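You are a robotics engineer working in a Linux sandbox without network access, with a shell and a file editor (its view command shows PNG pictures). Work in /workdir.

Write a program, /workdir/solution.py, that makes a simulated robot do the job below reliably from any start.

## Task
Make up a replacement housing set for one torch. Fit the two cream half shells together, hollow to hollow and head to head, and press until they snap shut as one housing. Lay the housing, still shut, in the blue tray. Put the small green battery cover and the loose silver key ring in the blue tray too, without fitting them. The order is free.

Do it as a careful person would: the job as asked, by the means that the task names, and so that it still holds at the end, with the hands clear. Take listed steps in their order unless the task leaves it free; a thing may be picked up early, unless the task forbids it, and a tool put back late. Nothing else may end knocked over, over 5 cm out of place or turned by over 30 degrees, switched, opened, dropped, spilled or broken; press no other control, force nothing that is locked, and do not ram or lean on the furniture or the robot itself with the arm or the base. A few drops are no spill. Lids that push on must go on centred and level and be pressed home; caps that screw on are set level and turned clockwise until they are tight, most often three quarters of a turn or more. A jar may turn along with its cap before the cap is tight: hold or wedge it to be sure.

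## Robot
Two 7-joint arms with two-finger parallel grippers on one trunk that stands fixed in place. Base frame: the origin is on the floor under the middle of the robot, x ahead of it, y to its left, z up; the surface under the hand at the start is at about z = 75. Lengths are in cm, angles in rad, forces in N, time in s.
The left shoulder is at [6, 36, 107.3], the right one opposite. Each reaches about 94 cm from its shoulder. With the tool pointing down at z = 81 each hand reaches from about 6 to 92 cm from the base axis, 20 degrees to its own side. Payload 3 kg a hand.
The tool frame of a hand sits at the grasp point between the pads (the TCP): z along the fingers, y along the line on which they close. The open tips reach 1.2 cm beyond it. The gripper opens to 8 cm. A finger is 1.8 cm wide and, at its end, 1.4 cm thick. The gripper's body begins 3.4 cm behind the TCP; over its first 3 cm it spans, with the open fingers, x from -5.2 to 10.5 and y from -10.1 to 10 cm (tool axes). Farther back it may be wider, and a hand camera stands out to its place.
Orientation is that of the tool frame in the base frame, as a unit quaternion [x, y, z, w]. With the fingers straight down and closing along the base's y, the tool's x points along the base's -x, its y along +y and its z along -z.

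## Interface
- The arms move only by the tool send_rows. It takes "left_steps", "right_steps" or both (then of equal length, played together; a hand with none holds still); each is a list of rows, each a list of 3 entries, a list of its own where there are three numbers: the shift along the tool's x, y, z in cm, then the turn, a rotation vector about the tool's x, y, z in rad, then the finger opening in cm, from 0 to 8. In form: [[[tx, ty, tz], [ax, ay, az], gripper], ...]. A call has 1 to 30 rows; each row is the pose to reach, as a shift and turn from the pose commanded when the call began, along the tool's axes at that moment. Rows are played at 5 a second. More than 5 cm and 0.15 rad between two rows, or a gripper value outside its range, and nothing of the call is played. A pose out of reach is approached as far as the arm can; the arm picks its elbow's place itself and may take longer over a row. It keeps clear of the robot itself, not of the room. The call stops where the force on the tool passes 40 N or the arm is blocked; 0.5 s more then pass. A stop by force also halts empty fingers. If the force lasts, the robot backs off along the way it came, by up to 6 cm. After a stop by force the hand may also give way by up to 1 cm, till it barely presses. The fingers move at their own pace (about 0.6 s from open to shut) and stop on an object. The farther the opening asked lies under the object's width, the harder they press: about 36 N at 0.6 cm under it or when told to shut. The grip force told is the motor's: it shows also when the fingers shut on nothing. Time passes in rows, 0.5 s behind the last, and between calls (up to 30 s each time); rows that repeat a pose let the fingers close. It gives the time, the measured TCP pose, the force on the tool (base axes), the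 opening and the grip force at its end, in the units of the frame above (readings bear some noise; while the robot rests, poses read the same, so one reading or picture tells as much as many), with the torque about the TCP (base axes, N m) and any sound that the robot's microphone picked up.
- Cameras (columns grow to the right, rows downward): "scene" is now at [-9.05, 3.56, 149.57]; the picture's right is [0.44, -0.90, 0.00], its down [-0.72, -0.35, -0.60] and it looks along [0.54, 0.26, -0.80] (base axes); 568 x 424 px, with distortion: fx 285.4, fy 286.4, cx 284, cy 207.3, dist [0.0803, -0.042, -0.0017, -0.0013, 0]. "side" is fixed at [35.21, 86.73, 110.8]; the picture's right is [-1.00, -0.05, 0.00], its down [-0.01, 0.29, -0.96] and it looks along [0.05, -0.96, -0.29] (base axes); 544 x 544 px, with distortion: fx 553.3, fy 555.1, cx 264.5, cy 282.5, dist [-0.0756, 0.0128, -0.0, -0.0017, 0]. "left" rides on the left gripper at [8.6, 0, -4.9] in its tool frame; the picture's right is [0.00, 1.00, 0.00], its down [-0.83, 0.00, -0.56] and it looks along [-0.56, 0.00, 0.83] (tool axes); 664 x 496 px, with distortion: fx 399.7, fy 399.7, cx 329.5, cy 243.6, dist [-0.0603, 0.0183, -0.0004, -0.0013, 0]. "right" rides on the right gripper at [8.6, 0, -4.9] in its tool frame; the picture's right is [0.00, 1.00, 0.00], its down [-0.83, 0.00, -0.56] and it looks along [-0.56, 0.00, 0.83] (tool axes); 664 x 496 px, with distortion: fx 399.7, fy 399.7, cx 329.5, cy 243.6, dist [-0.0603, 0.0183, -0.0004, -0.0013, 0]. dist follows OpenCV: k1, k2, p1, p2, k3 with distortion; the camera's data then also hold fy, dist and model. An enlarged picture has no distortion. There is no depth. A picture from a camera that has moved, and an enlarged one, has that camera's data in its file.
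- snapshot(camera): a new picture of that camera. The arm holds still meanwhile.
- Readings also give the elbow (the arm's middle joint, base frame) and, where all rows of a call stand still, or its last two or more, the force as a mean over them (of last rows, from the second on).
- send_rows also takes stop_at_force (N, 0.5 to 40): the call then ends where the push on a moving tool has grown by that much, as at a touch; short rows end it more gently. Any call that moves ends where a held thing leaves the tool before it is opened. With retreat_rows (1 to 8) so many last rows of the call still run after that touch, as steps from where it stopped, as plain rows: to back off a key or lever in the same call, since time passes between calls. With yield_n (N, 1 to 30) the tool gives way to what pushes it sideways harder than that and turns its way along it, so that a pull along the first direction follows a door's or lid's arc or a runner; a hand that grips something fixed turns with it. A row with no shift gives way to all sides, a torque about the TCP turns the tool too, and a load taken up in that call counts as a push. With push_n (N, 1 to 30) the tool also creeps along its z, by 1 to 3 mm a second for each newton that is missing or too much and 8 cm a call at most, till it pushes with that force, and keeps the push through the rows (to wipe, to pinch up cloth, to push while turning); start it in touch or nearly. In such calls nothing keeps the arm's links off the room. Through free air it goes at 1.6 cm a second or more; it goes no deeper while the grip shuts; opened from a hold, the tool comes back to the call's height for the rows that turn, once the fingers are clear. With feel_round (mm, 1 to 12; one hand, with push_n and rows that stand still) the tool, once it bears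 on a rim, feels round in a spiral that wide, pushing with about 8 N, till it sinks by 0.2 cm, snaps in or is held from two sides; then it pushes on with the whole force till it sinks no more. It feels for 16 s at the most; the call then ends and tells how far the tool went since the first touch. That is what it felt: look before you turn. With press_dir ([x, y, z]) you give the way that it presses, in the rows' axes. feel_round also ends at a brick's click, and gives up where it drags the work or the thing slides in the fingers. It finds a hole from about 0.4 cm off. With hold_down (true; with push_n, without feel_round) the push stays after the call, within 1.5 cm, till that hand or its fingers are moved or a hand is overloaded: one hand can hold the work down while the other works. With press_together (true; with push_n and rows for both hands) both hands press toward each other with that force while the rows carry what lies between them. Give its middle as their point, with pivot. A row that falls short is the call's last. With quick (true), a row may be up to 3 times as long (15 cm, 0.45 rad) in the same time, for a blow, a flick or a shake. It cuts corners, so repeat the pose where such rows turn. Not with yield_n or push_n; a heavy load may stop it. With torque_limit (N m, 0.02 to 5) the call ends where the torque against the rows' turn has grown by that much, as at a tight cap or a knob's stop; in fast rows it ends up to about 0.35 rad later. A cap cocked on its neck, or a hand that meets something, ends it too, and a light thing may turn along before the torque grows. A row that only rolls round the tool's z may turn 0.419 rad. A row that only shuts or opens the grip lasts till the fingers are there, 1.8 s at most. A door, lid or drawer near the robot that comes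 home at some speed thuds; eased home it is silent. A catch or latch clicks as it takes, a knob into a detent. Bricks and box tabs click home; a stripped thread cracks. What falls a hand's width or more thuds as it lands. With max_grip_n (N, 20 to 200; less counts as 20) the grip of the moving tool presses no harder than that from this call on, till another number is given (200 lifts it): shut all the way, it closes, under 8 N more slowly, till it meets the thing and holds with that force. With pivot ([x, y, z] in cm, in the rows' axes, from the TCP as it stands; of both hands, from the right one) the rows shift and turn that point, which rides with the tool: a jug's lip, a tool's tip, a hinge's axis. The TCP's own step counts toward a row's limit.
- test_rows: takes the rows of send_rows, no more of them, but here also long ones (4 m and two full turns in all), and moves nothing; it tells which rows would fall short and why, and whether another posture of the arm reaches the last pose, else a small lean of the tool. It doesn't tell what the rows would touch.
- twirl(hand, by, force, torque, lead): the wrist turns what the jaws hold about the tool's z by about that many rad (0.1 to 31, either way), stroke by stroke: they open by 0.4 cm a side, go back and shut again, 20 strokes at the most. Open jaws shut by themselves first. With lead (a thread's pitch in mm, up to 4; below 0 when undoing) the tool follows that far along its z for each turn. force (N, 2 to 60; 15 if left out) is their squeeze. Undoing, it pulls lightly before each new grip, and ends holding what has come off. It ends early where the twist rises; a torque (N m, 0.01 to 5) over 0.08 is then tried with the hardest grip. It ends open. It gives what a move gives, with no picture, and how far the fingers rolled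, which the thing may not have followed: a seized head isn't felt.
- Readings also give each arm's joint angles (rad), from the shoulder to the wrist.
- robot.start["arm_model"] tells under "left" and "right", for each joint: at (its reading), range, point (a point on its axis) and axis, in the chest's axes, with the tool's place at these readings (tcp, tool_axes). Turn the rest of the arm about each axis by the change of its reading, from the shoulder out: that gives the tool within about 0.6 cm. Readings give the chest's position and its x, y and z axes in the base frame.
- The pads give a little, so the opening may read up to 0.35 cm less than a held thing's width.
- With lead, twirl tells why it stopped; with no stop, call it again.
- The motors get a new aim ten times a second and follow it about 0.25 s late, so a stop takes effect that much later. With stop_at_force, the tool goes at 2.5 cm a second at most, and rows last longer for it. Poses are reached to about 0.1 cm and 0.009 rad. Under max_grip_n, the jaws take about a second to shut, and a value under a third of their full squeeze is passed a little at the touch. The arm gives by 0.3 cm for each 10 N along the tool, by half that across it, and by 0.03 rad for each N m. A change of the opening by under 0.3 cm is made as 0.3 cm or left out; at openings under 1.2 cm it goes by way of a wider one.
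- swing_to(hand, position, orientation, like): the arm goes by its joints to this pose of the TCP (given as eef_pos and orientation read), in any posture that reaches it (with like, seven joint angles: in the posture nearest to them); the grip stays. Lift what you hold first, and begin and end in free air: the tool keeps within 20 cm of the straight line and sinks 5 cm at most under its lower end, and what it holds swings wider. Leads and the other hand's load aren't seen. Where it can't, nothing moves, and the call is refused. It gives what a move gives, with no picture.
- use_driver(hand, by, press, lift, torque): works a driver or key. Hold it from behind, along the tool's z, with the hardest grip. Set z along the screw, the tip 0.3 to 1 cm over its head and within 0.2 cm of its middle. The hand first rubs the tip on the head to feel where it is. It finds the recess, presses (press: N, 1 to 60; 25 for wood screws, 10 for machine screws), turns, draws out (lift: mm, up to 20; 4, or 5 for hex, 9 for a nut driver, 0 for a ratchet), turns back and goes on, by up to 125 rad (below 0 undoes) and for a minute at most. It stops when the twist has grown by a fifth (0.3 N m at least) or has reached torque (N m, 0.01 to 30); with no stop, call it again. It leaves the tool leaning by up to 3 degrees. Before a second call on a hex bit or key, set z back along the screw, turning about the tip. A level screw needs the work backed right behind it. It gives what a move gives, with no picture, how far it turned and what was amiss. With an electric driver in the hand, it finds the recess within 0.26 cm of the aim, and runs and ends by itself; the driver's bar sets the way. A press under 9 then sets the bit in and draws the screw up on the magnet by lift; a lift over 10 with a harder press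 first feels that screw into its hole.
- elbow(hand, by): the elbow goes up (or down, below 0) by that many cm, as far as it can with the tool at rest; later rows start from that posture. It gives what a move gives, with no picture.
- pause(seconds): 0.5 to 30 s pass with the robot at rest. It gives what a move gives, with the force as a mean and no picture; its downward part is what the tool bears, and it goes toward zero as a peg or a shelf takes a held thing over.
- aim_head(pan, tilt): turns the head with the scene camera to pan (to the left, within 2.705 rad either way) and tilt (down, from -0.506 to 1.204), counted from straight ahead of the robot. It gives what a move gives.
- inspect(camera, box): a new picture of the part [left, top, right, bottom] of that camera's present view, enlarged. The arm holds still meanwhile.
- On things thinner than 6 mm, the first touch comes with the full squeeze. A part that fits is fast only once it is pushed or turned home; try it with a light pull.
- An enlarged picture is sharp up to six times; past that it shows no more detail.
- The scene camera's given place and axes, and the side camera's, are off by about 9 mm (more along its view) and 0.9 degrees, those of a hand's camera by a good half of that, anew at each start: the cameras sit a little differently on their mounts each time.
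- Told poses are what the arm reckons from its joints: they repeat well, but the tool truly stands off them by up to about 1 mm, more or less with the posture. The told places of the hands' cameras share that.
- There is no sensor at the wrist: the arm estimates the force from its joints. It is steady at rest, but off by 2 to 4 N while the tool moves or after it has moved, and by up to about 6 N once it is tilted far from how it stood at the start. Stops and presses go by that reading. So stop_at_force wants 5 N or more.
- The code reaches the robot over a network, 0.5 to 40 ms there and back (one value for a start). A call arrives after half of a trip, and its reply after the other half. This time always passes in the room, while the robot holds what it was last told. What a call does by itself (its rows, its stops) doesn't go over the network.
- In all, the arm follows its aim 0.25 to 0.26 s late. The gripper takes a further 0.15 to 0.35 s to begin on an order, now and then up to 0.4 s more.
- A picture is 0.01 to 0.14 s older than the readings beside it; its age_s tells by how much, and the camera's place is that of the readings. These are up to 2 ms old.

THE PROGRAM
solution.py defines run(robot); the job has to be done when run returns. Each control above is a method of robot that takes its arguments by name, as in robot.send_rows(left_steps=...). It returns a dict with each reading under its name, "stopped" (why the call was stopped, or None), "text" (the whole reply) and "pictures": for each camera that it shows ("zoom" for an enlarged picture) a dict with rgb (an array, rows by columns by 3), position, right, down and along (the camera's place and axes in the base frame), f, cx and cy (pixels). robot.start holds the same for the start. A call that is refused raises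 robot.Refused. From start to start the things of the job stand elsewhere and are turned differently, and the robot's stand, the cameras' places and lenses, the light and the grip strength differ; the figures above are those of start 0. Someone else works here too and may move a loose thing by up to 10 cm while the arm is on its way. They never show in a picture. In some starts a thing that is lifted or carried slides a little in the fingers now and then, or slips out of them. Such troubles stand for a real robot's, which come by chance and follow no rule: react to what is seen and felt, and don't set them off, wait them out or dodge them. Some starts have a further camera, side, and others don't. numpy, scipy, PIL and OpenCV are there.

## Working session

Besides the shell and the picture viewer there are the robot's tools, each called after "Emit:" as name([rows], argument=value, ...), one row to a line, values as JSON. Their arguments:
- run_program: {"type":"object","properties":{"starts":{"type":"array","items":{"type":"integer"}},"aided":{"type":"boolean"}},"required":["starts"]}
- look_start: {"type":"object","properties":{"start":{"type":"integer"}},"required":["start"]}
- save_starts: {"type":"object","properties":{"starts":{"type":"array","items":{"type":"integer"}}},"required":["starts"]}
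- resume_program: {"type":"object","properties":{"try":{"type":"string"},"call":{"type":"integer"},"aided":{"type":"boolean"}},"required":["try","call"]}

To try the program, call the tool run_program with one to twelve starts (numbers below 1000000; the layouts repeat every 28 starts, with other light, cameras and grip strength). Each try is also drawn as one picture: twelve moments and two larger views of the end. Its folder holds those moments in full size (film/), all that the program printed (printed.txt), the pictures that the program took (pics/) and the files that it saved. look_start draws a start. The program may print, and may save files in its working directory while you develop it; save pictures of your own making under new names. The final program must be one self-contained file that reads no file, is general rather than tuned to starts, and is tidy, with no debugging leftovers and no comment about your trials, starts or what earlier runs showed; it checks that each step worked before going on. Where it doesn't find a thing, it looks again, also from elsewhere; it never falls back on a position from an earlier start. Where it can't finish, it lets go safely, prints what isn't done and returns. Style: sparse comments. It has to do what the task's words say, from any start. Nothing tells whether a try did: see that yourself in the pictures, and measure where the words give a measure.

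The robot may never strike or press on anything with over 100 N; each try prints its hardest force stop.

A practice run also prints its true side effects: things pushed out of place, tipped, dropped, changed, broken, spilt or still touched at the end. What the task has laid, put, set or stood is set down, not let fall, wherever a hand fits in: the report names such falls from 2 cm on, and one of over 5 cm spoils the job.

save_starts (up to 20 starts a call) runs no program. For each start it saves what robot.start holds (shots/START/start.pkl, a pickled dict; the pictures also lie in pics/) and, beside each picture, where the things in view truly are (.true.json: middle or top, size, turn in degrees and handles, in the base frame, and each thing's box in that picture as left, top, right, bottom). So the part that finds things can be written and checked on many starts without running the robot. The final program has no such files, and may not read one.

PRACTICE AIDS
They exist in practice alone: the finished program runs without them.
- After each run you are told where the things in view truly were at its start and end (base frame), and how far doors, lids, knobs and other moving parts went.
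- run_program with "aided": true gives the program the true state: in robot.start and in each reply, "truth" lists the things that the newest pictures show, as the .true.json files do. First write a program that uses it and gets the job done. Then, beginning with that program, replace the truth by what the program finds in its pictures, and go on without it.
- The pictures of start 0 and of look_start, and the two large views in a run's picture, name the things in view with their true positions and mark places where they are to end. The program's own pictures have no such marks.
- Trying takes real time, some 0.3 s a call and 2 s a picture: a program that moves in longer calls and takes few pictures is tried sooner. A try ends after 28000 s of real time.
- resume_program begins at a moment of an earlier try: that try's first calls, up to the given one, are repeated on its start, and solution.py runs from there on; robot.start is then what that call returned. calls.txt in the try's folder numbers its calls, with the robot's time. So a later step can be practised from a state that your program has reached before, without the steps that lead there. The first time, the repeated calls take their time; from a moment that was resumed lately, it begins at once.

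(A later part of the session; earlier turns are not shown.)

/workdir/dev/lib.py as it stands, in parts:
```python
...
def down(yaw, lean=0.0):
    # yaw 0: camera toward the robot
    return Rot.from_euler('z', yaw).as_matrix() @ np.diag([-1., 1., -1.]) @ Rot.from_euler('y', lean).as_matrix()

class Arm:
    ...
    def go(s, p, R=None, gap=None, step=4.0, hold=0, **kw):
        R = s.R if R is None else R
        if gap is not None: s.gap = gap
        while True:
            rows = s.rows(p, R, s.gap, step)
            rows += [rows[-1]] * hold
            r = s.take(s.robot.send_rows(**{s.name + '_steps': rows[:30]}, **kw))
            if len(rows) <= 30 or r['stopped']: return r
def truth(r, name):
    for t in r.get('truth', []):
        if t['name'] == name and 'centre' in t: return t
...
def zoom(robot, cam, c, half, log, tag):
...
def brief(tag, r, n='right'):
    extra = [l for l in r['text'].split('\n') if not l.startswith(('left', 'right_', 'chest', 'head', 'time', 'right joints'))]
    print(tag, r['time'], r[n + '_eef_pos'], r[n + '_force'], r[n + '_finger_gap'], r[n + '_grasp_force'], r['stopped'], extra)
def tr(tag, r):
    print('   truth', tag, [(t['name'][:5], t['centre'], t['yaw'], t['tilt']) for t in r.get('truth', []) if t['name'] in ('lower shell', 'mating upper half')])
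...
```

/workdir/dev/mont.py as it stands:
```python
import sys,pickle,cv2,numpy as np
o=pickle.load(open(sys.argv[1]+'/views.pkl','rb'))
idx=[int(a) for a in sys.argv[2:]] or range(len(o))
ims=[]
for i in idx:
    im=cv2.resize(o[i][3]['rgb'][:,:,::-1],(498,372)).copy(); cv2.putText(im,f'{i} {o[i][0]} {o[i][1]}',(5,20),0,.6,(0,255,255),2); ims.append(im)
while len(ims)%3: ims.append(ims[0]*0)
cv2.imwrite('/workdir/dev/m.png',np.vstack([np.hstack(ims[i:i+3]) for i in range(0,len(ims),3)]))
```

View /workdir/runs/006_start8/film.png

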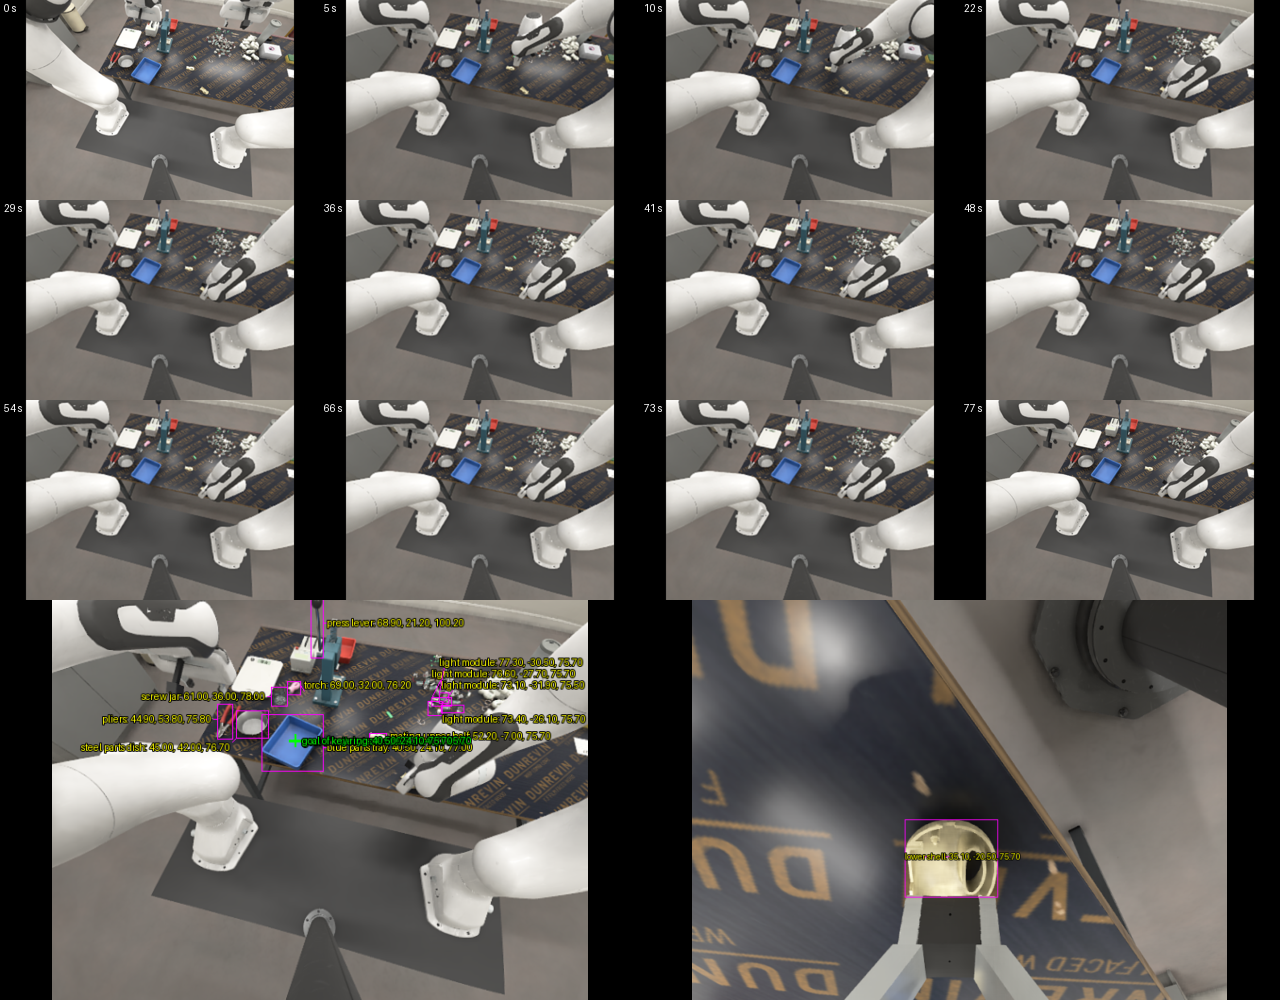

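```bash
cd /workdir; cat > dev/e4.py <<'E'
def run(robot):
    a = Arm(robot, 'right'); l = Arm(robot, 'left')
    l.go([35, 45, l.p[2]])
    up = truth(robot.start, 'mating upper half')
    log = []
    for z, kw in [(76.35, {}), (76.35, dict(max_grip_n=20)), (76.2, dict(max_grip_n=20)), (76.2, dict(max_grip_n=200))]:
        cu = np.array(up['centre']); yu = np.radians(up['yaw'])
        pu = cu - 1.1 * np.array([np.cos(yu), np.sin(yu), 0])
        a.go([pu[0], pu[1], 82], down(yu), gap=5)
        a.go([pu[0], pu[1], 78], down(yu), hold=2)
        r = a.go([pu[0], pu[1], z], down(yu), hold=2); brief('down', r)
        r = a.go(a.p, gap=0, hold=5, **kw); brief('grip', r)
        tr('grip', zoom(robot, 'right', cu, 4.5, log, 'grip'))
        r = a.go([pu[0], pu[1], 77.5], down(yu), hold=2); brief('lift', r)
        r = a.go(a.p, hold=10); brief('wait', r)
        tr('lift', zoom(robot, 'right', cu, 4.5, log, 'lift'))
        a.go([pu[0], pu[1], z + .05], down(yu), hold=2)
        a.go(a.p, gap=5, hold=3)
        a.go([pu[0], pu[1], 82], down(yu), gap=5)
        up = truth(robot.snapshot(camera='right'), 'mating upper half')
    pickle.dump(log, open('views.pkl', 'wb'))
E
cat dev/lib.py dev/e4.py > solution.py
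```

```text
(no output)
```

Emit:
run_program(starts=[8], aided=true)

```text
start 8: the program ran to its end; ended at 61 s after 57 calls; force stops 0; side effects: none; picture: runs/007_start8/film.png
truly, at the start (base frame, cm): lower shell middle [34.9, -20.2, 75.7], turned 59.0 degrees; blue parts tray top [40.5, 24.1, 75.3], turned 76.0 degrees; battery cover middle [64.9, -10.0, 75.2], turned -140.0 degrees; blue parts tray middle [40.5, 24.1, 77.0], turned 76.0 degrees; key ring middle [64.0, -23.2, 75.1], turned 138.0 degrees; press lever middle [68.9, 21.2, 100.2], turned to -0.0 degrees (shut 0.0, open 100.0); press ram middle [74.0, 17.0, 91.0], slid to -0.0 (shut 0.0, open 5.2); screw jar middle [61.0, 36.0, 78.0], turned 90.0 degrees; torch button middle [68.0, 31.3, 76.4], slid to -0.0 (shut 0.0, open 0.1); torch middle [69.0, 32.0, 76.2], turned 159.0 degrees; steel parts dish middle [45.0, 42.0, 76.7], turned 90.0 degrees; mating upper half middle [52.8, -8.0, 75.7], turned 90.0 degrees; tester power slider middle [85.3, 34.9, 81.7], slid to 0.0 (shut 0.0, open 1.0); light module middle [73.4, -26.1, 75.7], turned -131.0 degrees; kitchen scale middle [71.0, 49.0, 75.9], turned 90.0 degrees; light module middle [73.1, -31.9, 75.5], turned -96.0 degrees
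truly, at the end (base frame, cm): lower shell middle [34.9, -20.2, 75.7], turned 59.0 degrees; blue parts tray top [40.5, 24.1, 75.3], turned 76.0 degrees; battery cover middle [64.9, -10.0, 75.2], turned -140.0 degrees; blue parts tray middle [40.5, 24.1, 77.0], turned 76.0 degrees; key ring middle [64.0, -23.2, 75.1], turned 138.0 degrees; mating upper half middle [52.2, -7.8, 75.7], turned 88.0 degrees; light module middle [73.4, -26.1, 75.7], turned -131.0 degrees; steel parts dish middle [45.0, 42.0, 76.7], turned 90.0 degrees; pliers middle [44.9, 53.8, 75.8], turned -180.0 degrees; light module middle [76.6, -27.7, 75.7], turned -106.0 degrees; light module middle [73.1, -31.9, 75.5], turned -96.0 degrees; light module middle [77.3, -30.5, 75.7], turned 59.0 degrees; light module middle [84.8, -20.2, 75.5], turned 100.0 degrees; press ram middle [74.0, 17.0, 91.0], slid to -0.0 (shut 0.0, open 5.2); light module middle [83.0, -26.3, 75.8], turned -68.0 degrees; light module middle [81.3, -28.7, 75.7], turned -144.0 degrees
truly, parts that move: press lever turns from 0 (shut) to 100 (open) degrees: -0 at the start, -0 to -0 on the way, -0 at the end; press ram slides from 0 (shut) to 52 (open) mm: -0 at the start, -0 to -0 on the way, -0 at the end; torch button slides from 0 (shut) to 1 (open) mm: -0 at the start, -0 to -0 on the way, -0 at the end; tester power slider slides from 0 (shut) to 10 (open) mm: 0 at the start, 0 to 0 on the way, 0 at the end
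down 7.5 [52.79, -9.06, 76.36] [-0.7, 0.7, 0.1] 5.0 0.1 None []
grip 9.7 [52.8, -9.07, 76.41] [-0.3, 0.5, 1.5] 2.96 44.3 None []
   truth grip [('lower', [34.9, -20.2, 75.7], 59.0, 4), ('matin', [52.7, -8.0, 75.7], 90.0, 1)]
lift 10.8 [52.73, -9.08, 77.47] [-0.5, 0.9, -0.5] 2.88 43.6 None []
wait 13.6 [52.73, -9.08, 77.47] [-0.5, 0.9, -0.5] 2.88 44.2 None []
   truth lift [('lower', [34.9, -20.2, 75.7], 59.0, 4), ('matin', [52.6, -8.0, 76.6], 90.0, 4)]
down 21.0 [52.69, -9.1, 76.35] [-0.7, -0.7, 0.5] 4.96 0.0 None []
grip 24.1 [52.69, -9.11, 76.37] [-0.5, -0.7, 1.0] 3.0 16.5 None []
   truth grip [('lower', [34.9, -20.2, 75.7], 59.0, 4), ('matin', [52.7, -8.0, 75.7], 90.0, 0)]
lift 25.8 [52.7, -9.1, 77.46] [-0.3, -0.3, -0.1] 2.98 21.2 None []
wait 28.5 [52.7, -9.1, 77.46] [-0.4, -0.3, -0.1] 2.98 20.8 None []
   truth lift [('lower', [34.9, -20.2, 75.7], 59.0, 4), ('matin', [52.7, -8.0, 76.7], 89.0, 1)]
down 35.5 [52.67, -9.08, 76.24] [-0.3, -1.1, 1.6] 4.96 0.1 None []
grip 38.4 [52.67, -9.08, 76.32] [1.4, -1.4, 2.4] 3.02 20.7 None []
   truth grip [('lower', [34.9, -20.2, 75.7], 59.0, 4), ('matin', [52.7, -7.9, 75.7], 89.0, 1)]
lift 39.6 [52.74, -9.07, 77.37] [1.0, -0.3, 0.3] 2.96 17.8 None []
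wait 42.3 [52.74, -9.07, 77.37] [1.0, -0.3, 0.3] 2.96 18.4 None []
   truth lift [('lower', [34.9, -20.2, 75.7], 59.0, 4), ('matin', [52.7, -7.9, 76.7], 88.0, 5)]
down 50.8 [52.39, -8.97, 76.24] [0.0, -0.8, 0.5] 5.0 0.2 None []
grip 52.9 [52.38, -8.97, 76.32] [0.8, -0.8, 2.2] 2.98 43.7 None []
   truth grip [('lower', [34.9, -20.2, 75.7], 59.0, 4), ('matin', [52.4, -7.9, 75.7], 88.0, 2)]
lift 54.1 [52.38, -9.07, 77.38] [0.8, -0.3, -0.6] 2.92 44.4 None []
wait 56.8 [52.37, -9.07, 77.38] [0.7, -0.3, -0.6] 2.92 43.7 None []
   truth lift [('lower', [34.9, -20.2, 75.7], 59.0, 4), ('matin', [52.3, -8.0, 76.7], 88.0, 4)]
```

```bash
cd /workdir; python3 dev/mont.py runs/007_start8
```

```text
(no output)
```

View /workdir/dev/m.png

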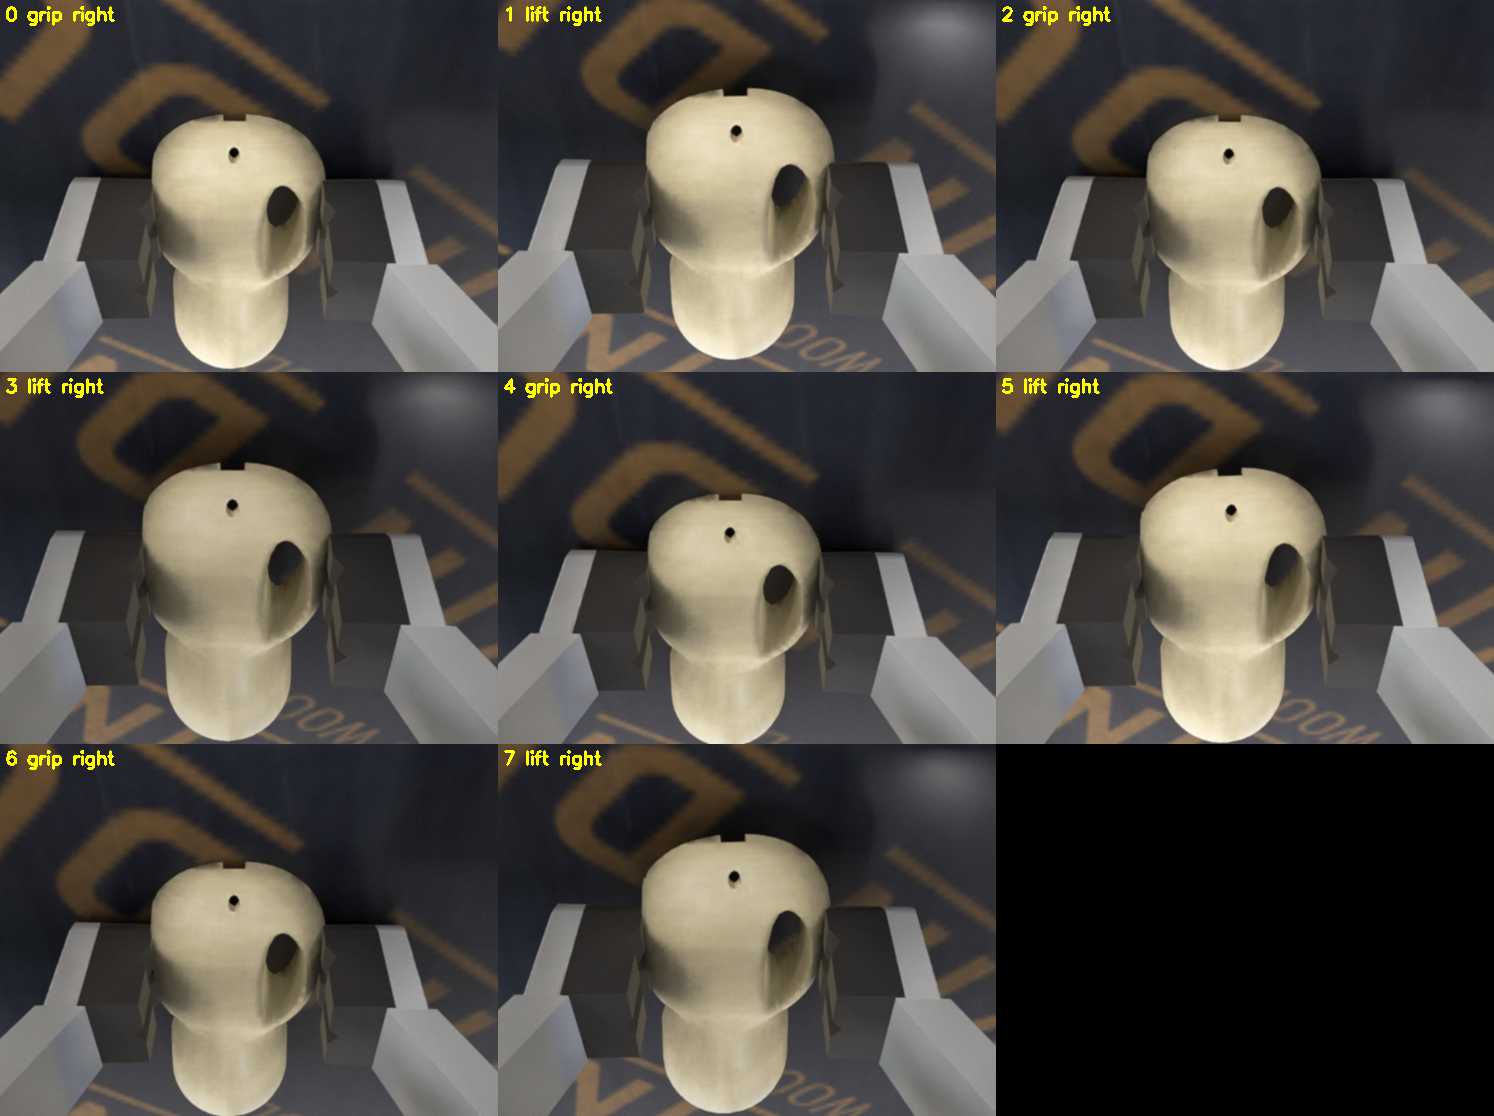

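```bash
cd /workdir; cat > dev/e4.py <<'E'
def run(robot):
    a = Arm(robot, 'right'); l = Arm(robot, 'left')
    l.go([35, 45, l.p[2]])
    up = truth(robot.start, 'mating upper half')
    log = []
    tests = [(76.3, -1.1, 0, 0), (76.4, -1.1, 0, 0), (76.5, -1.1, 0, 0), (76.35, -1.1, 3.1, 0), (76.35, -1.1, 3.0, 0), (76.35, -1.1, 2.9, 0),
             (76.35, -0.8, 0, 0), (76.35, -1.4, 0, 0), (76.35, 2.2, 0, 0), (76.35, 0, 0, 1), (76.5, 0, 0, 1), (76.35, -1.1, 0, 0)]
    for z, g, gap, cross in tests:
        cu = np.array(up['centre']); yu = np.radians(up['yaw'])
        if up['tilt'] > 20: break
        pu = cu + g * np.array([np.cos(yu), np.sin(yu), 0])
        R = down(yu - cross * np.pi / 2)
        op = 8 if cross else 5
        a.go([pu[0], pu[1], 80], R, gap=op)
        a.go([pu[0], pu[1], 77.5], R, hold=1)
        r = a.go([pu[0], pu[1], z], R, hold=2)
        r = a.go(a.p, gap=gap, hold=5, max_grip_n=20)
        out = [z, g, gap, cross, 'grip', a.p[2], r['right_finger_gap'], r['right_grasp_force']]
        def st(tag):
            r = robot.snapshot(camera='right'); u = truth(r, 'mating upper half')
            return [tag, r['right_finger_gap'], r['right_grasp_force'], (a.R.T @ (u['centre'] - a.p)).round(2).tolist(), u['tilt'], round(u['yaw'] - up['yaw'])]
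        r = a.go([pu[0], pu[1], 77.5], R, step=.3, hold=1)
        out += st('lift')
        for d in ([0, 0, 3], [4, 0, 0], [0, 4, 0], [0, 0, 2], [0, 0, 0]):
            r = a.go(np.array([pu[0], pu[1], 77.5]) + d, R)
            if r['stopped']: out.append(r['stopped'][:60])
        out += st('shaken')
        print(*out)
        a.go([pu[0], pu[1], z + .05], R, hold=1, step=.5)
        a.go(a.p, gap=op, hold=3)
        a.go([pu[0], pu[1], 80], R)
        up = truth(robot.snapshot(camera='right'), 'mating upper half')
E
cat dev/lib.py dev/e4.py > solution.py
```

```text
(no output)
```

Emit:
run_program(starts=[8,7], aided=true)

```text
start 8: the program crashed; ended at 12 s after 7 calls; force stops 0; side effects: upper shell is still touched; picture: runs/008_start8/film.png
truly, at the start (base frame, cm): lower shell middle [34.9, -20.2, 75.7], turned 59.0 degrees; blue parts tray top [40.5, 24.1, 75.3], turned 76.0 degrees; battery cover middle [64.9, -10.0, 75.2], turned -140.0 degrees; blue parts tray middle [40.5, 24.1, 77.0], turned 76.0 degrees; key ring middle [64.0, -23.2, 75.1], turned 138.0 degrees; press lever middle [68.9, 21.2, 100.2], turned to -0.0 degrees (shut 0.0, open 100.0); press ram middle [74.0, 17.0, 91.0], slid to -0.0 (shut 0.0, open 5.2); screw jar middle [61.0, 36.0, 78.0], turned 90.0 degrees; torch button middle [68.0, 31.3, 76.4], slid to -0.0 (shut 0.0, open 0.1); torch middle [69.0, 32.0, 76.2], turned 159.0 degrees; steel parts dish middle [45.0, 42.0, 76.7], turned 90.0 degrees; mating upper half middle [52.8, -8.0, 75.7], turned 90.0 degrees; tester power slider middle [85.3, 34.9, 81.7], slid to 0.0 (shut 0.0, open 1.0); light module middle [73.4, -26.1, 75.7], turned -131.0 degrees; kitchen scale middle [71.0,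 49.0, 75.9], turned 90.0 degrees; light module middle [73.1, -31.9, 75.5], turned -96.0 degrees
truly, at the end (base frame, cm): lower shell middle [34.9, -20.2, 75.7], turned 59.0 degrees; blue parts tray top [40.5, 24.1, 75.3], turned 76.0 degrees; battery cover middle [64.9, -10.0, 75.2], turned -140.0 degrees; blue parts tray middle [40.5, 24.1, 77.0], turned 76.0 degrees; key ring middle [64.0, -23.2, 75.1], turned 138.0 degrees; mating upper half middle [52.7, -7.9, 76.8], turned 89.0 degrees; light module middle [73.4, -26.1, 75.7], turned -131.0 degrees; steel parts dish middle [45.0, 42.0, 76.7], turned 90.0 degrees; pliers middle [44.9, 53.8, 75.8], turned -180.0 degrees; light module middle [76.6, -27.7, 75.7], turned -106.0 degrees; light module middle [73.1, -31.9, 75.5], turned -96.0 degrees; light module middle [77.3, -30.5, 75.7], turned 59.0 degrees; light module middle [84.8, -20.2, 75.5], turned 100.0 degrees; light module middle [83.0, -26.3, 75.8], turned -68.0 degrees; light module middle [81.3, -28.7, 75.7], turned -144.0 degrees; light module middle [77.0, -35.9, 75.5], turned -80.0 degrees
truly, parts that move: press lever turns from 0 (shut) to 100 (open) degrees: -0 at the start, -0 to -0 on the way, -0 at the end; press ram slides from 0 (shut) to 52 (open) mm: -0 at the start, -0 to -0 on the way, -0 at the end; torch button slides from 0 (shut) to 1 (open) mm: -0 at the start, -0 to -0 on the way, -0 at the end; tester power slider slides from 0 (shut) to 10 (open) mm: 0 at the start, 0 to 0 on the way, 0 at the end
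Traceback (most recent call last):
  File "solution.py", line 82, in run
    out += st('lift')
           ~~^^^^^^^^
  File "solution.py", line 80, in st
    return [tag, r['right_finger_gap'], r['right_grasp_force'], (a.R.T @ (u['centre'] - a.p)).round(2).tolist(), u['tilt'], round(u['yaw'] - up['yaw'])]
                 ~^^^^^^^^^^^^^^^^^^^^
KeyError: 'right_finger_gap'

start 7: the program crashed; ended at 12 s after 7 calls; force stops 0; side effects: upper shell is still touched; picture: runs/008_start7/film.png
truly, at the start (base frame, cm): lower shell middle [47.9, -11.0, 75.7], turned 13.0 degrees; blue parts tray top [47.0, 16.1, 75.3], turned 135.0 degrees; battery cover middle [69.2, -9.3, 75.2], turned -138.0 degrees; blue parts tray middle [47.0, 16.1, 77.0], turned 135.0 degrees; key ring middle [68.1, -22.5, 75.1], turned -165.0 degrees; press lever middle [73.9, 21.2, 100.2], turned to -0.0 degrees (shut 0.0, open 100.0); press ram middle [79.0, 17.0, 91.0], slid to -0.0 (shut 0.0, open 5.2); screw jar middle [66.0, 36.0, 78.0], turned 90.0 degrees; mating upper half middle [57.8, -8.0, 75.7], turned 90.0 degrees; torch button middle [73.0, 31.2, 76.4], slid to -0.0 (shut 0.0, open 0.1); steel parts dish middle [50.0, 42.0, 76.7], turned 90.0 degrees; torch middle [74.0, 32.0, 76.2], turned 159.0 degrees; light module middle [78.4, -26.1, 75.7], turned -131.0 degrees; light module middle [78.1, -32.0, 75.5], turned -96.0 degrees; light module middle [81.6, -27.7, 75.7], turned -106.0 degrees; light module middle [82.3, -30.5, 75.7], turned 59.0 degrees
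truly, at the end (base frame, cm): lower shell middle [47.9, -11.0, 75.7], turned 13.0 degrees; blue parts tray top [47.0, 16.1, 75.3], turned 135.0 degrees; battery cover middle [69.2, -9.3, 75.2], turned -138.0 degrees; blue parts tray middle [47.0, 16.1, 77.0], turned 135.0 degrees; key ring middle [68.1, -22.5, 75.1], turned -165.0 degrees; mating upper half middle [57.8, -8.0, 76.8], turned 90.0 degrees; light module middle [78.4, -26.1, 75.7], turned -131.0 degrees; steel parts dish middle [50.0, 42.0, 76.7], turned 90.0 degrees; light module middle [81.6, -27.7, 75.7], turned -106.0 degrees; light module middle [78.1, -32.0, 75.5], turned -96.0 degrees; pliers middle [49.9, 53.8, 75.8], turned 180.0 degrees; light module middle [82.3, -30.5, 75.7], turned 59.0 degrees; light module middle [89.8, -20.3, 75.5], turned 100.0 degrees; light module middle [88.0, -26.3, 75.8], turned -68.0 degrees; light module middle [86.3, -28.7, 75.7], turned -144.0 degrees; light module middle [91.0, -23.5, 75.7], turned -11.0 degrees
truly, parts that move: press lever turns from 0 (shut) to 100 (open) degrees: -0 at the start, -0 to -0 on the way, -0 at the end; press ram slides from 0 (shut) to 52 (open) mm: -0 at the start, -0 to -0 on the way, -0 at the end; torch button slides from 0 (shut) to 1 (open) mm: -0 at the start, -0 to -0 on the way, -0 at the end
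Traceback (most recent call last):
  File "solution.py", line 82, in run
    out += st('lift')
           ~~^^^^^^^^
  File "solution.py", line 80, in st
    return [tag, r['right_finger_gap'], r['right_grasp_force'], (a.R.T @ (u['centre'] - a.p)).round(2).tolist(), u['tilt'], round(u['yaw'] - up['yaw'])]
                 ~^^^^^^^^^^^^^^^^^^^^
KeyError: 'right_finger_gap'
```

```bash
cd /workdir; sed -i "s/r = robot.snapshot(camera='right'); u = truth(r, 'mating upper half')/r = a.last; u = truth(robot.snapshot(camera='right'), 'mating upper half')/" dev/e4.py; cat dev/lib.py dev/e4.py > solution.py
```

```text
(no output)
```

Emit:
run_program(starts=[8,7], aided=true)

```text
start 8: the program ran to its end; ended at 200 s after 193 calls; force stops 1, the hardest at 40 N; side effects: none; picture: runs/009_start8/film.png
truly, at the start (base frame, cm): lower shell middle [34.9, -20.2, 75.7], turned 59.0 degrees; blue parts tray top [40.5, 24.1, 75.3], turned 76.0 degrees; battery cover middle [64.9, -10.0, 75.2], turned -140.0 degrees; blue parts tray middle [40.5, 24.1, 77.0], turned 76.0 degrees; key ring middle [64.0, -23.2, 75.1], turned 138.0 degrees; press lever middle [68.9, 21.2, 100.2], turned to -0.0 degrees (shut 0.0, open 100.0); press ram middle [74.0, 17.0, 91.0], slid to -0.0 (shut 0.0, open 5.2); screw jar middle [61.0, 36.0, 78.0], turned 90.0 degrees; torch button middle [68.0, 31.3, 76.4], slid to -0.0 (shut 0.0, open 0.1); torch middle [69.0, 32.0, 76.2], turned 159.0 degrees; steel parts dish middle [45.0, 42.0, 76.7], turned 90.0 degrees; mating upper half middle [52.8, -8.0, 75.7], turned 90.0 degrees; tester power slider middle [85.3, 34.9, 81.7], slid to 0.0 (shut 0.0, open 1.0); light module middle [73.4, -26.1, 75.7], turned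 -131.0 degrees; kitchen scale middle [71.0, 49.0, 75.9], turned 90.0 degrees; light module middle [73.1, -31.9, 75.5], turned -96.0 degrees
truly, at the end (base frame, cm): lower shell middle [34.9, -20.2, 75.7], turned 59.0 degrees; blue parts tray top [40.5, 24.1, 75.3], turned 76.0 degrees; battery cover middle [64.9, -10.0, 75.2], turned -140.0 degrees; blue parts tray middle [40.5, 24.1, 77.0], turned 76.0 degrees; key ring middle [64.0, -23.2, 75.1], turned 138.0 degrees; mating upper half middle [49.3, -1.4, 75.7], turned 79.0 degrees; steel parts dish middle [45.0, 42.0, 76.7], turned 90.0 degrees; pliers middle [44.9, 53.8, 75.8], turned -180.0 degrees; press ram middle [74.0, 17.0, 91.0], slid to -0.0 (shut 0.0, open 5.2); light module middle [73.4, -26.1, 75.7], turned -131.0 degrees; screw jar middle [61.0, 36.0, 78.0], turned 90.0 degrees; press lever middle [68.9, 21.2, 100.2], turned to -0.0 degrees (shut 0.0, open 100.0); light module middle [76.6, -27.7, 75.7], turned -106.0 degrees; light module middle [73.1, -31.9, 75.5], turned -96.0 degrees; torch button middle [68.0, 31.3, 76.4], slid to -0.0 (shut 0.0, open 0.1); light module middle [77.3, -30.5, 75.7], turned 59.0 degrees
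truly, parts that move: press lever turns from 0 (shut) to 100 (open) degrees: -0 at the start, -0 to -0 on the way, -0 at the end; press ram slides from 0 (shut) to 52 (open) mm: -0 at the start, -0 to -0 on the way, -0 at the end; torch button slides from 0 (shut) to 1 (open) mm: -0 at the start, -0 to -0 on the way, -0 at the end; tester power slider slides from 0 (shut) to 10 (open) mm: 0 at the start, 0 to 0 on the way, 0 at the end
76.3 -1.1 0 0 grip 76.36 2.98 20.9 lift 2.98 20.5 [-1.08, 0.03, 0.75] 1 -1 shaken 2.98 20.7 [-1.03, 0.04, 0.71] 1 0
76.4 -1.1 0 0 grip 76.4 2.98 21.7 lift 2.98 21.4 [-1.19, 0.07, 0.75] 1 -1 shaken 2.98 21.9 [-1.18, 0.07, 0.74] 1 -1
76.5 -1.1 0 0 grip 76.84 2.76 21.0 lift 1.66 13.3 [-1.18, 0.32, 1.44] 2 0 shaken 0.0 2.6 [-1.93, 0.87, 1.78] 0 4
76.35 -1.1 3.1 0 grip 76.36 3.12 0.9 lift 3.12 0.9 [-1.07, 0.0, 0.68] 0 0 shaken 3.12 0.2 [-1.04, 0.07, 0.75] 0 0
76.35 -1.1 3.0 0 grip 76.76 2.78 33.0 lift 2.96 0.0 [-1.3, 0.34, 1.46] 0 3 shaken 2.96 0.1 [-1.91, 0.84, 1.78] 0 6
76.35 -1.1 2.9 0 grip 76.41 2.96 20.8 lift 1.94 1.2 [-1.21, 0.24, 1.4] 0 -1 shaken 2.94 0.0 [-1.19, 0.41, 1.78] 0 -1
76.35 -0.8 0 0 grip 76.39 3.0 21.6 lift 3.0 20.9 [-0.75, 0.03, 0.77] 1 -1 shaken 3.0 21.1 [-0.76, 0.05, 0.73] 1 -1
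76.35 -1.4 0 0 grip 76.39 2.98 20.2 lift 2.96 19.1 [-1.44, 0.04, 0.74] 4 -1 stopped in row 2 (right hand): the held thing left the tool; shaken 0.08 0.1 [-6.19, -0.35, 1.79] 0 -14
76.35 2.2 0 0 grip 76.33 2.44 16.8 lift 2.44 16.9 [2.16, 0.22, 0.66] 0 1 shaken 2.44 16.7 [2.19, 0.17, 0.61] 0 0
76.35 0 0 1 grip 76.34 6.24 17.0 lift 6.24 17.1 [0.02, -0.04, 0.72] 1 0 shaken 6.24 17.2 [-0.01, -0.02, 0.71] 0 0
76.5 0 0 1 grip 76.54 6.2 16.5 lift 6.2 16.5 [0.06, -0.02, 0.86] 1 0 shaken 6.2 16.7 [0.08, -0.09, 0.84] 1 0
76.35 -1.1 0 0 grip 76.36 3.0 21.2 lift 2.98 20.6 [-1.1, 0.01, 0.67] 1 0 shaken 2.98 0.1 [-1.12, -0.26, 1.81] 0 -6

start 7: the program ran to its end; ended at 201 s after 193 calls; force stops 2, the hardest at 40 N; side effects: none; picture: runs/009_start7/film.png
truly, at the start (base frame, cm): lower shell middle [47.9, -11.0, 75.7], turned 13.0 degrees; blue parts tray top [47.0, 16.1, 75.3], turned 135.0 degrees; battery cover middle [69.2, -9.3, 75.2], turned -138.0 degrees; blue parts tray middle [47.0, 16.1, 77.0], turned 135.0 degrees; key ring middle [68.1, -22.5, 75.1], turned -165.0 degrees; press lever middle [73.9, 21.2, 100.2], turned to -0.0 degrees (shut 0.0, open 100.0); press ram middle [79.0, 17.0, 91.0], slid to -0.0 (shut 0.0, open 5.2); screw jar middle [66.0, 36.0, 78.0], turned 90.0 degrees; mating upper half middle [57.8, -8.0, 75.7], turned 90.0 degrees; torch button middle [73.0, 31.2, 76.4], slid to -0.0 (shut 0.0, open 0.1); steel parts dish middle [50.0, 42.0, 76.7], turned 90.0 degrees; torch middle [74.0, 32.0, 76.2], turned 159.0 degrees; light module middle [78.4, -26.1, 75.7], turned -131.0 degrees; light module middle [78.1, -32.0, 75.5], turned -96.0 degrees; light module middle [81.6, -27.7, 75.7], turned -106.0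 degrees; light module middle [82.3, -30.5, 75.7], turned 59.0 degrees
truly, at the end (base frame, cm): lower shell middle [48.9, -11.1, 75.7], turned 11.0 degrees; blue parts tray top [47.0, 16.1, 75.3], turned 135.0 degrees; battery cover middle [69.2, -9.3, 75.2], turned -138.0 degrees; blue parts tray middle [47.0, 16.1, 77.0], turned 135.0 degrees; key ring middle [68.1, -22.5, 75.1], turned -165.0 degrees; mating upper half middle [53.7, -7.5, 75.7], turned 86.0 degrees; steel parts dish middle [50.0, 42.0, 76.7], turned 90.0 degrees; light module middle [78.4, -26.1, 75.7], turned -131.0 degrees; pliers middle [49.9, 53.8, 75.8], turned 180.0 degrees; light module middle [78.1, -32.0, 75.5], turned -96.0 degrees; light module middle [81.6, -27.7, 75.7], turned -106.0 degrees; light module middle [82.3, -30.5, 75.7], turned 59.0 degrees; press ram middle [79.0, 17.0, 91.0], slid to -0.0 (shut 0.0, open 5.2); light module middle [89.8, -20.3, 75.5], turned 100.0 degrees; light module middle [88.0, -26.3, 75.8], turned -68.0 degrees; light module middle [86.3, -28.7, 75.7], turned -144.0 degrees
truly, parts that move: press lever turns from 0 (shut) to 100 (open) degrees: -0 at the start, -0 to -0 on the way, -0 at the end; press ram slides from 0 (shut) to 52 (open) mm: -0 at the start, -0 to -0 on the way, -0 at the end; torch button slides from 0 (shut) to 1 (open) mm: -0 at the start, -0 to -0 on the way, -0 at the end
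76.3 -1.1 0 0 grip 76.34 3.02 16.9 lift 3.02 16.6 [-1.14, -0.02, 0.7] 1 -1 shaken 3.02 17.4 [-1.1, 0.04, 0.7] 1 -1
76.4 -1.1 0 0 grip 76.54 2.91 18.5 lift 2.9 17.9 [-1.12, 0.07, 0.84] 2 -1 shaken 2.89 18.1 [-1.13, 0.12, 0.86] 2 0
76.5 -1.1 0 0 grip 76.87 2.67 17.4 lift 0.6 8.7 [-1.32, 0.09, 1.64] 0 -1 shaken 0.0 29.8 [-1.3, 0.2, 1.78] 0 -2
76.35 -1.1 3.1 0 grip 76.38 3.13 0.0 lift 3.13 0.0 [-1.08, 0.0, 1.79] 0 0 shaken 3.13 0.0 [-1.07, 0.01, 1.77] 0 0
76.35 -1.1 3.0 0 grip 76.55 2.89 33.0 lift 2.95 0.0 [-1.16, 0.03, 1.66] 0 0 shaken 2.95 0.0 [-1.22, 0.18, 1.83] 0 0
76.35 -1.1 2.9 0 grip 76.79 2.76 31.6 lift 2.92 0.1 [-1.24, 0.24, 1.57] 0 0 shaken 2.92 0.0 [-1.2, 0.31, 1.81] 0 1
76.35 -0.8 0 0 grip 76.38 3.0 17.7 lift 3.0 18.2 [-0.78, 0.06, 0.68] 0 0 shaken 3.0 17.7 [-0.79, 0.03, 0.78] 0 0
76.35 -1.4 0 0 grip 76.56 2.9 18.5 lift 1.42 0.1 [-1.49, 0.32, 1.56] 0 3 shaken 0.0 29.2 [-1.73, 0.4, 1.84] 0 4
76.35 2.2 0 0 grip 76.39 2.42 17.4 lift 2.42 17.4 [2.15, 0.2, 0.66] 1 1 shaken 2.42 17.3 [2.14, 0.25, 0.71] 1 0
76.35 0 0 1 grip 76.33 6.25 18.7 lift 6.25 18.5 [0.1, 0.0, 0.67] 0 0 shaken 6.25 18.3 [0.12, -0.04, 0.69] 0 0
76.5 0 0 1 grip 77.53 4.54 10.2 lift 2.25 0.2 [-0.09, -1.49, 1.85] 0 -1 shaken 0.07 0.0 [0.09, -1.17, 1.82] 0 -2
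76.35 -1.1 0 0 grip 76.39 2.99 18.2 lift 2.99 18.3 [-1.06, -0.01, 0.74] 0 -1 shaken 2.99 17.8 [-1.04, 0.02, 0.7] 1 -1
```

```bash
cd /workdir; cat > dev/e3.py <<'E'
def run(robot):
    a = Arm(robot, 'right'); l = Arm(robot, 'left')
    lo = truth(robot.start, 'lower shell')
    e = {42.2: (0, 0, 0), 48.8: (0, 0, 0), 41.9: (0, .2, 0), 47.9: (0, -.2, 0), 34.9: (0, 0, .07), 42.7: (-.2, 0, -.04)}[lo['centre'][0]]
    l.go([35, 45, l.p[2]])
    up = truth(robot.start, 'mating upper half')
    log = []
    cu = np.array(up['centre'])
    yu = np.radians(up['yaw'])
    def axes(y): return np.array([np.cos(y), np.sin(y), 0]), np.array([-np.sin(y), np.cos(y), 0])
    G = np.array([2.2, -.25])
    pu = cu + G @ np.array(axes(yu))
    a.go([pu[0], pu[1], 86], down(yu), gap=4.5)
    a.go([pu[0], pu[1], 77.5], down(yu), hold=2)
    r = a.go([pu[0], pu[1], 76.3], down(yu), hold=2)
    r = a.go(a.p, gap=0, hold=5, max_grip_n=20); brief('grip', r)
    pg = a.p.copy()
    r = a.go([pu[0], pu[1], 79.3], down(yu), step=.5)
    def rel(r):
        L, U = truth(r, 'lower shell'), truth(r, 'mating upper half')
        if not L or not U: return None
        d = np.array(U['centre']) - L['centre']
        return [round(float(v), 2) for v in (d @ ex, d @ ey, d[2])], U['yaw'] - L['yaw'], U['tilt'], L['tilt']
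    def say(tag, r, c=None):
        print(tag, round(a.p[2], 2), r['right_force'], r['right_finger_gap'], rel(zoom(robot, 'right', a.p - 2 * ex if c is None else c, 4.5, log, tag)), [x for x in r['text'].split('\n') if 'heard' in x], (r['stopped'] or '')[:70])
    lo = truth(robot.snapshot(camera='scene'), 'lower shell') or lo
    cl = np.array(lo['centre']); yl = np.radians(lo['yaw'])
    ex, ey = axes(yl)
    yl += e[2]
    pl = cl + G @ np.array(axes(yl)) + e[0] * ex + e[1] * ey
    r = a.go([pl[0], pl[1], 79.3], down(yl), hold=2)
    r = a.go([pl[0], pl[1], 78.3], down(yl), hold=2); say(f'over {e}', r)
    r = a.go([pl[0], pl[1], 77.0], down(yl), step=0.1, stop_at_force=6); say('touch', r)
    r = a.go(a.p, hold=5, push_n=10); say('push10', r)
    r = a.go(a.p, gap=4.5, hold=3); say('open', r)
    r = a.go([a.p[0], a.p[1], 80.5], step=1)
    pc = cl + 0.0 * ex - .25 * ey
    r = a.go([pc[0], pc[1], 80.5], gap=0, hold=4); say('above', r, cl)
    r = a.go([pc[0], pc[1], 79.4], hold=1)
    r = a.go([pc[0], pc[1], 78.0], step=0.1, stop_at_force=6); say('touch', r, cl)
    for f in (10, 15, 20, 25, 30):
        r = a.go(a.p, hold=6, push_n=f); say(f'push{f}', r, cl)
        if 'snap' in r['text']: break
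    r = a.go(a.p + [0, 0, 1.5], hold=1); say('end', r, cl)
    pickle.dump(log, open('views.pkl', 'wb'))
E
cat dev/lib.py dev/e3.py > solution.py
```

```text
(no output)
```

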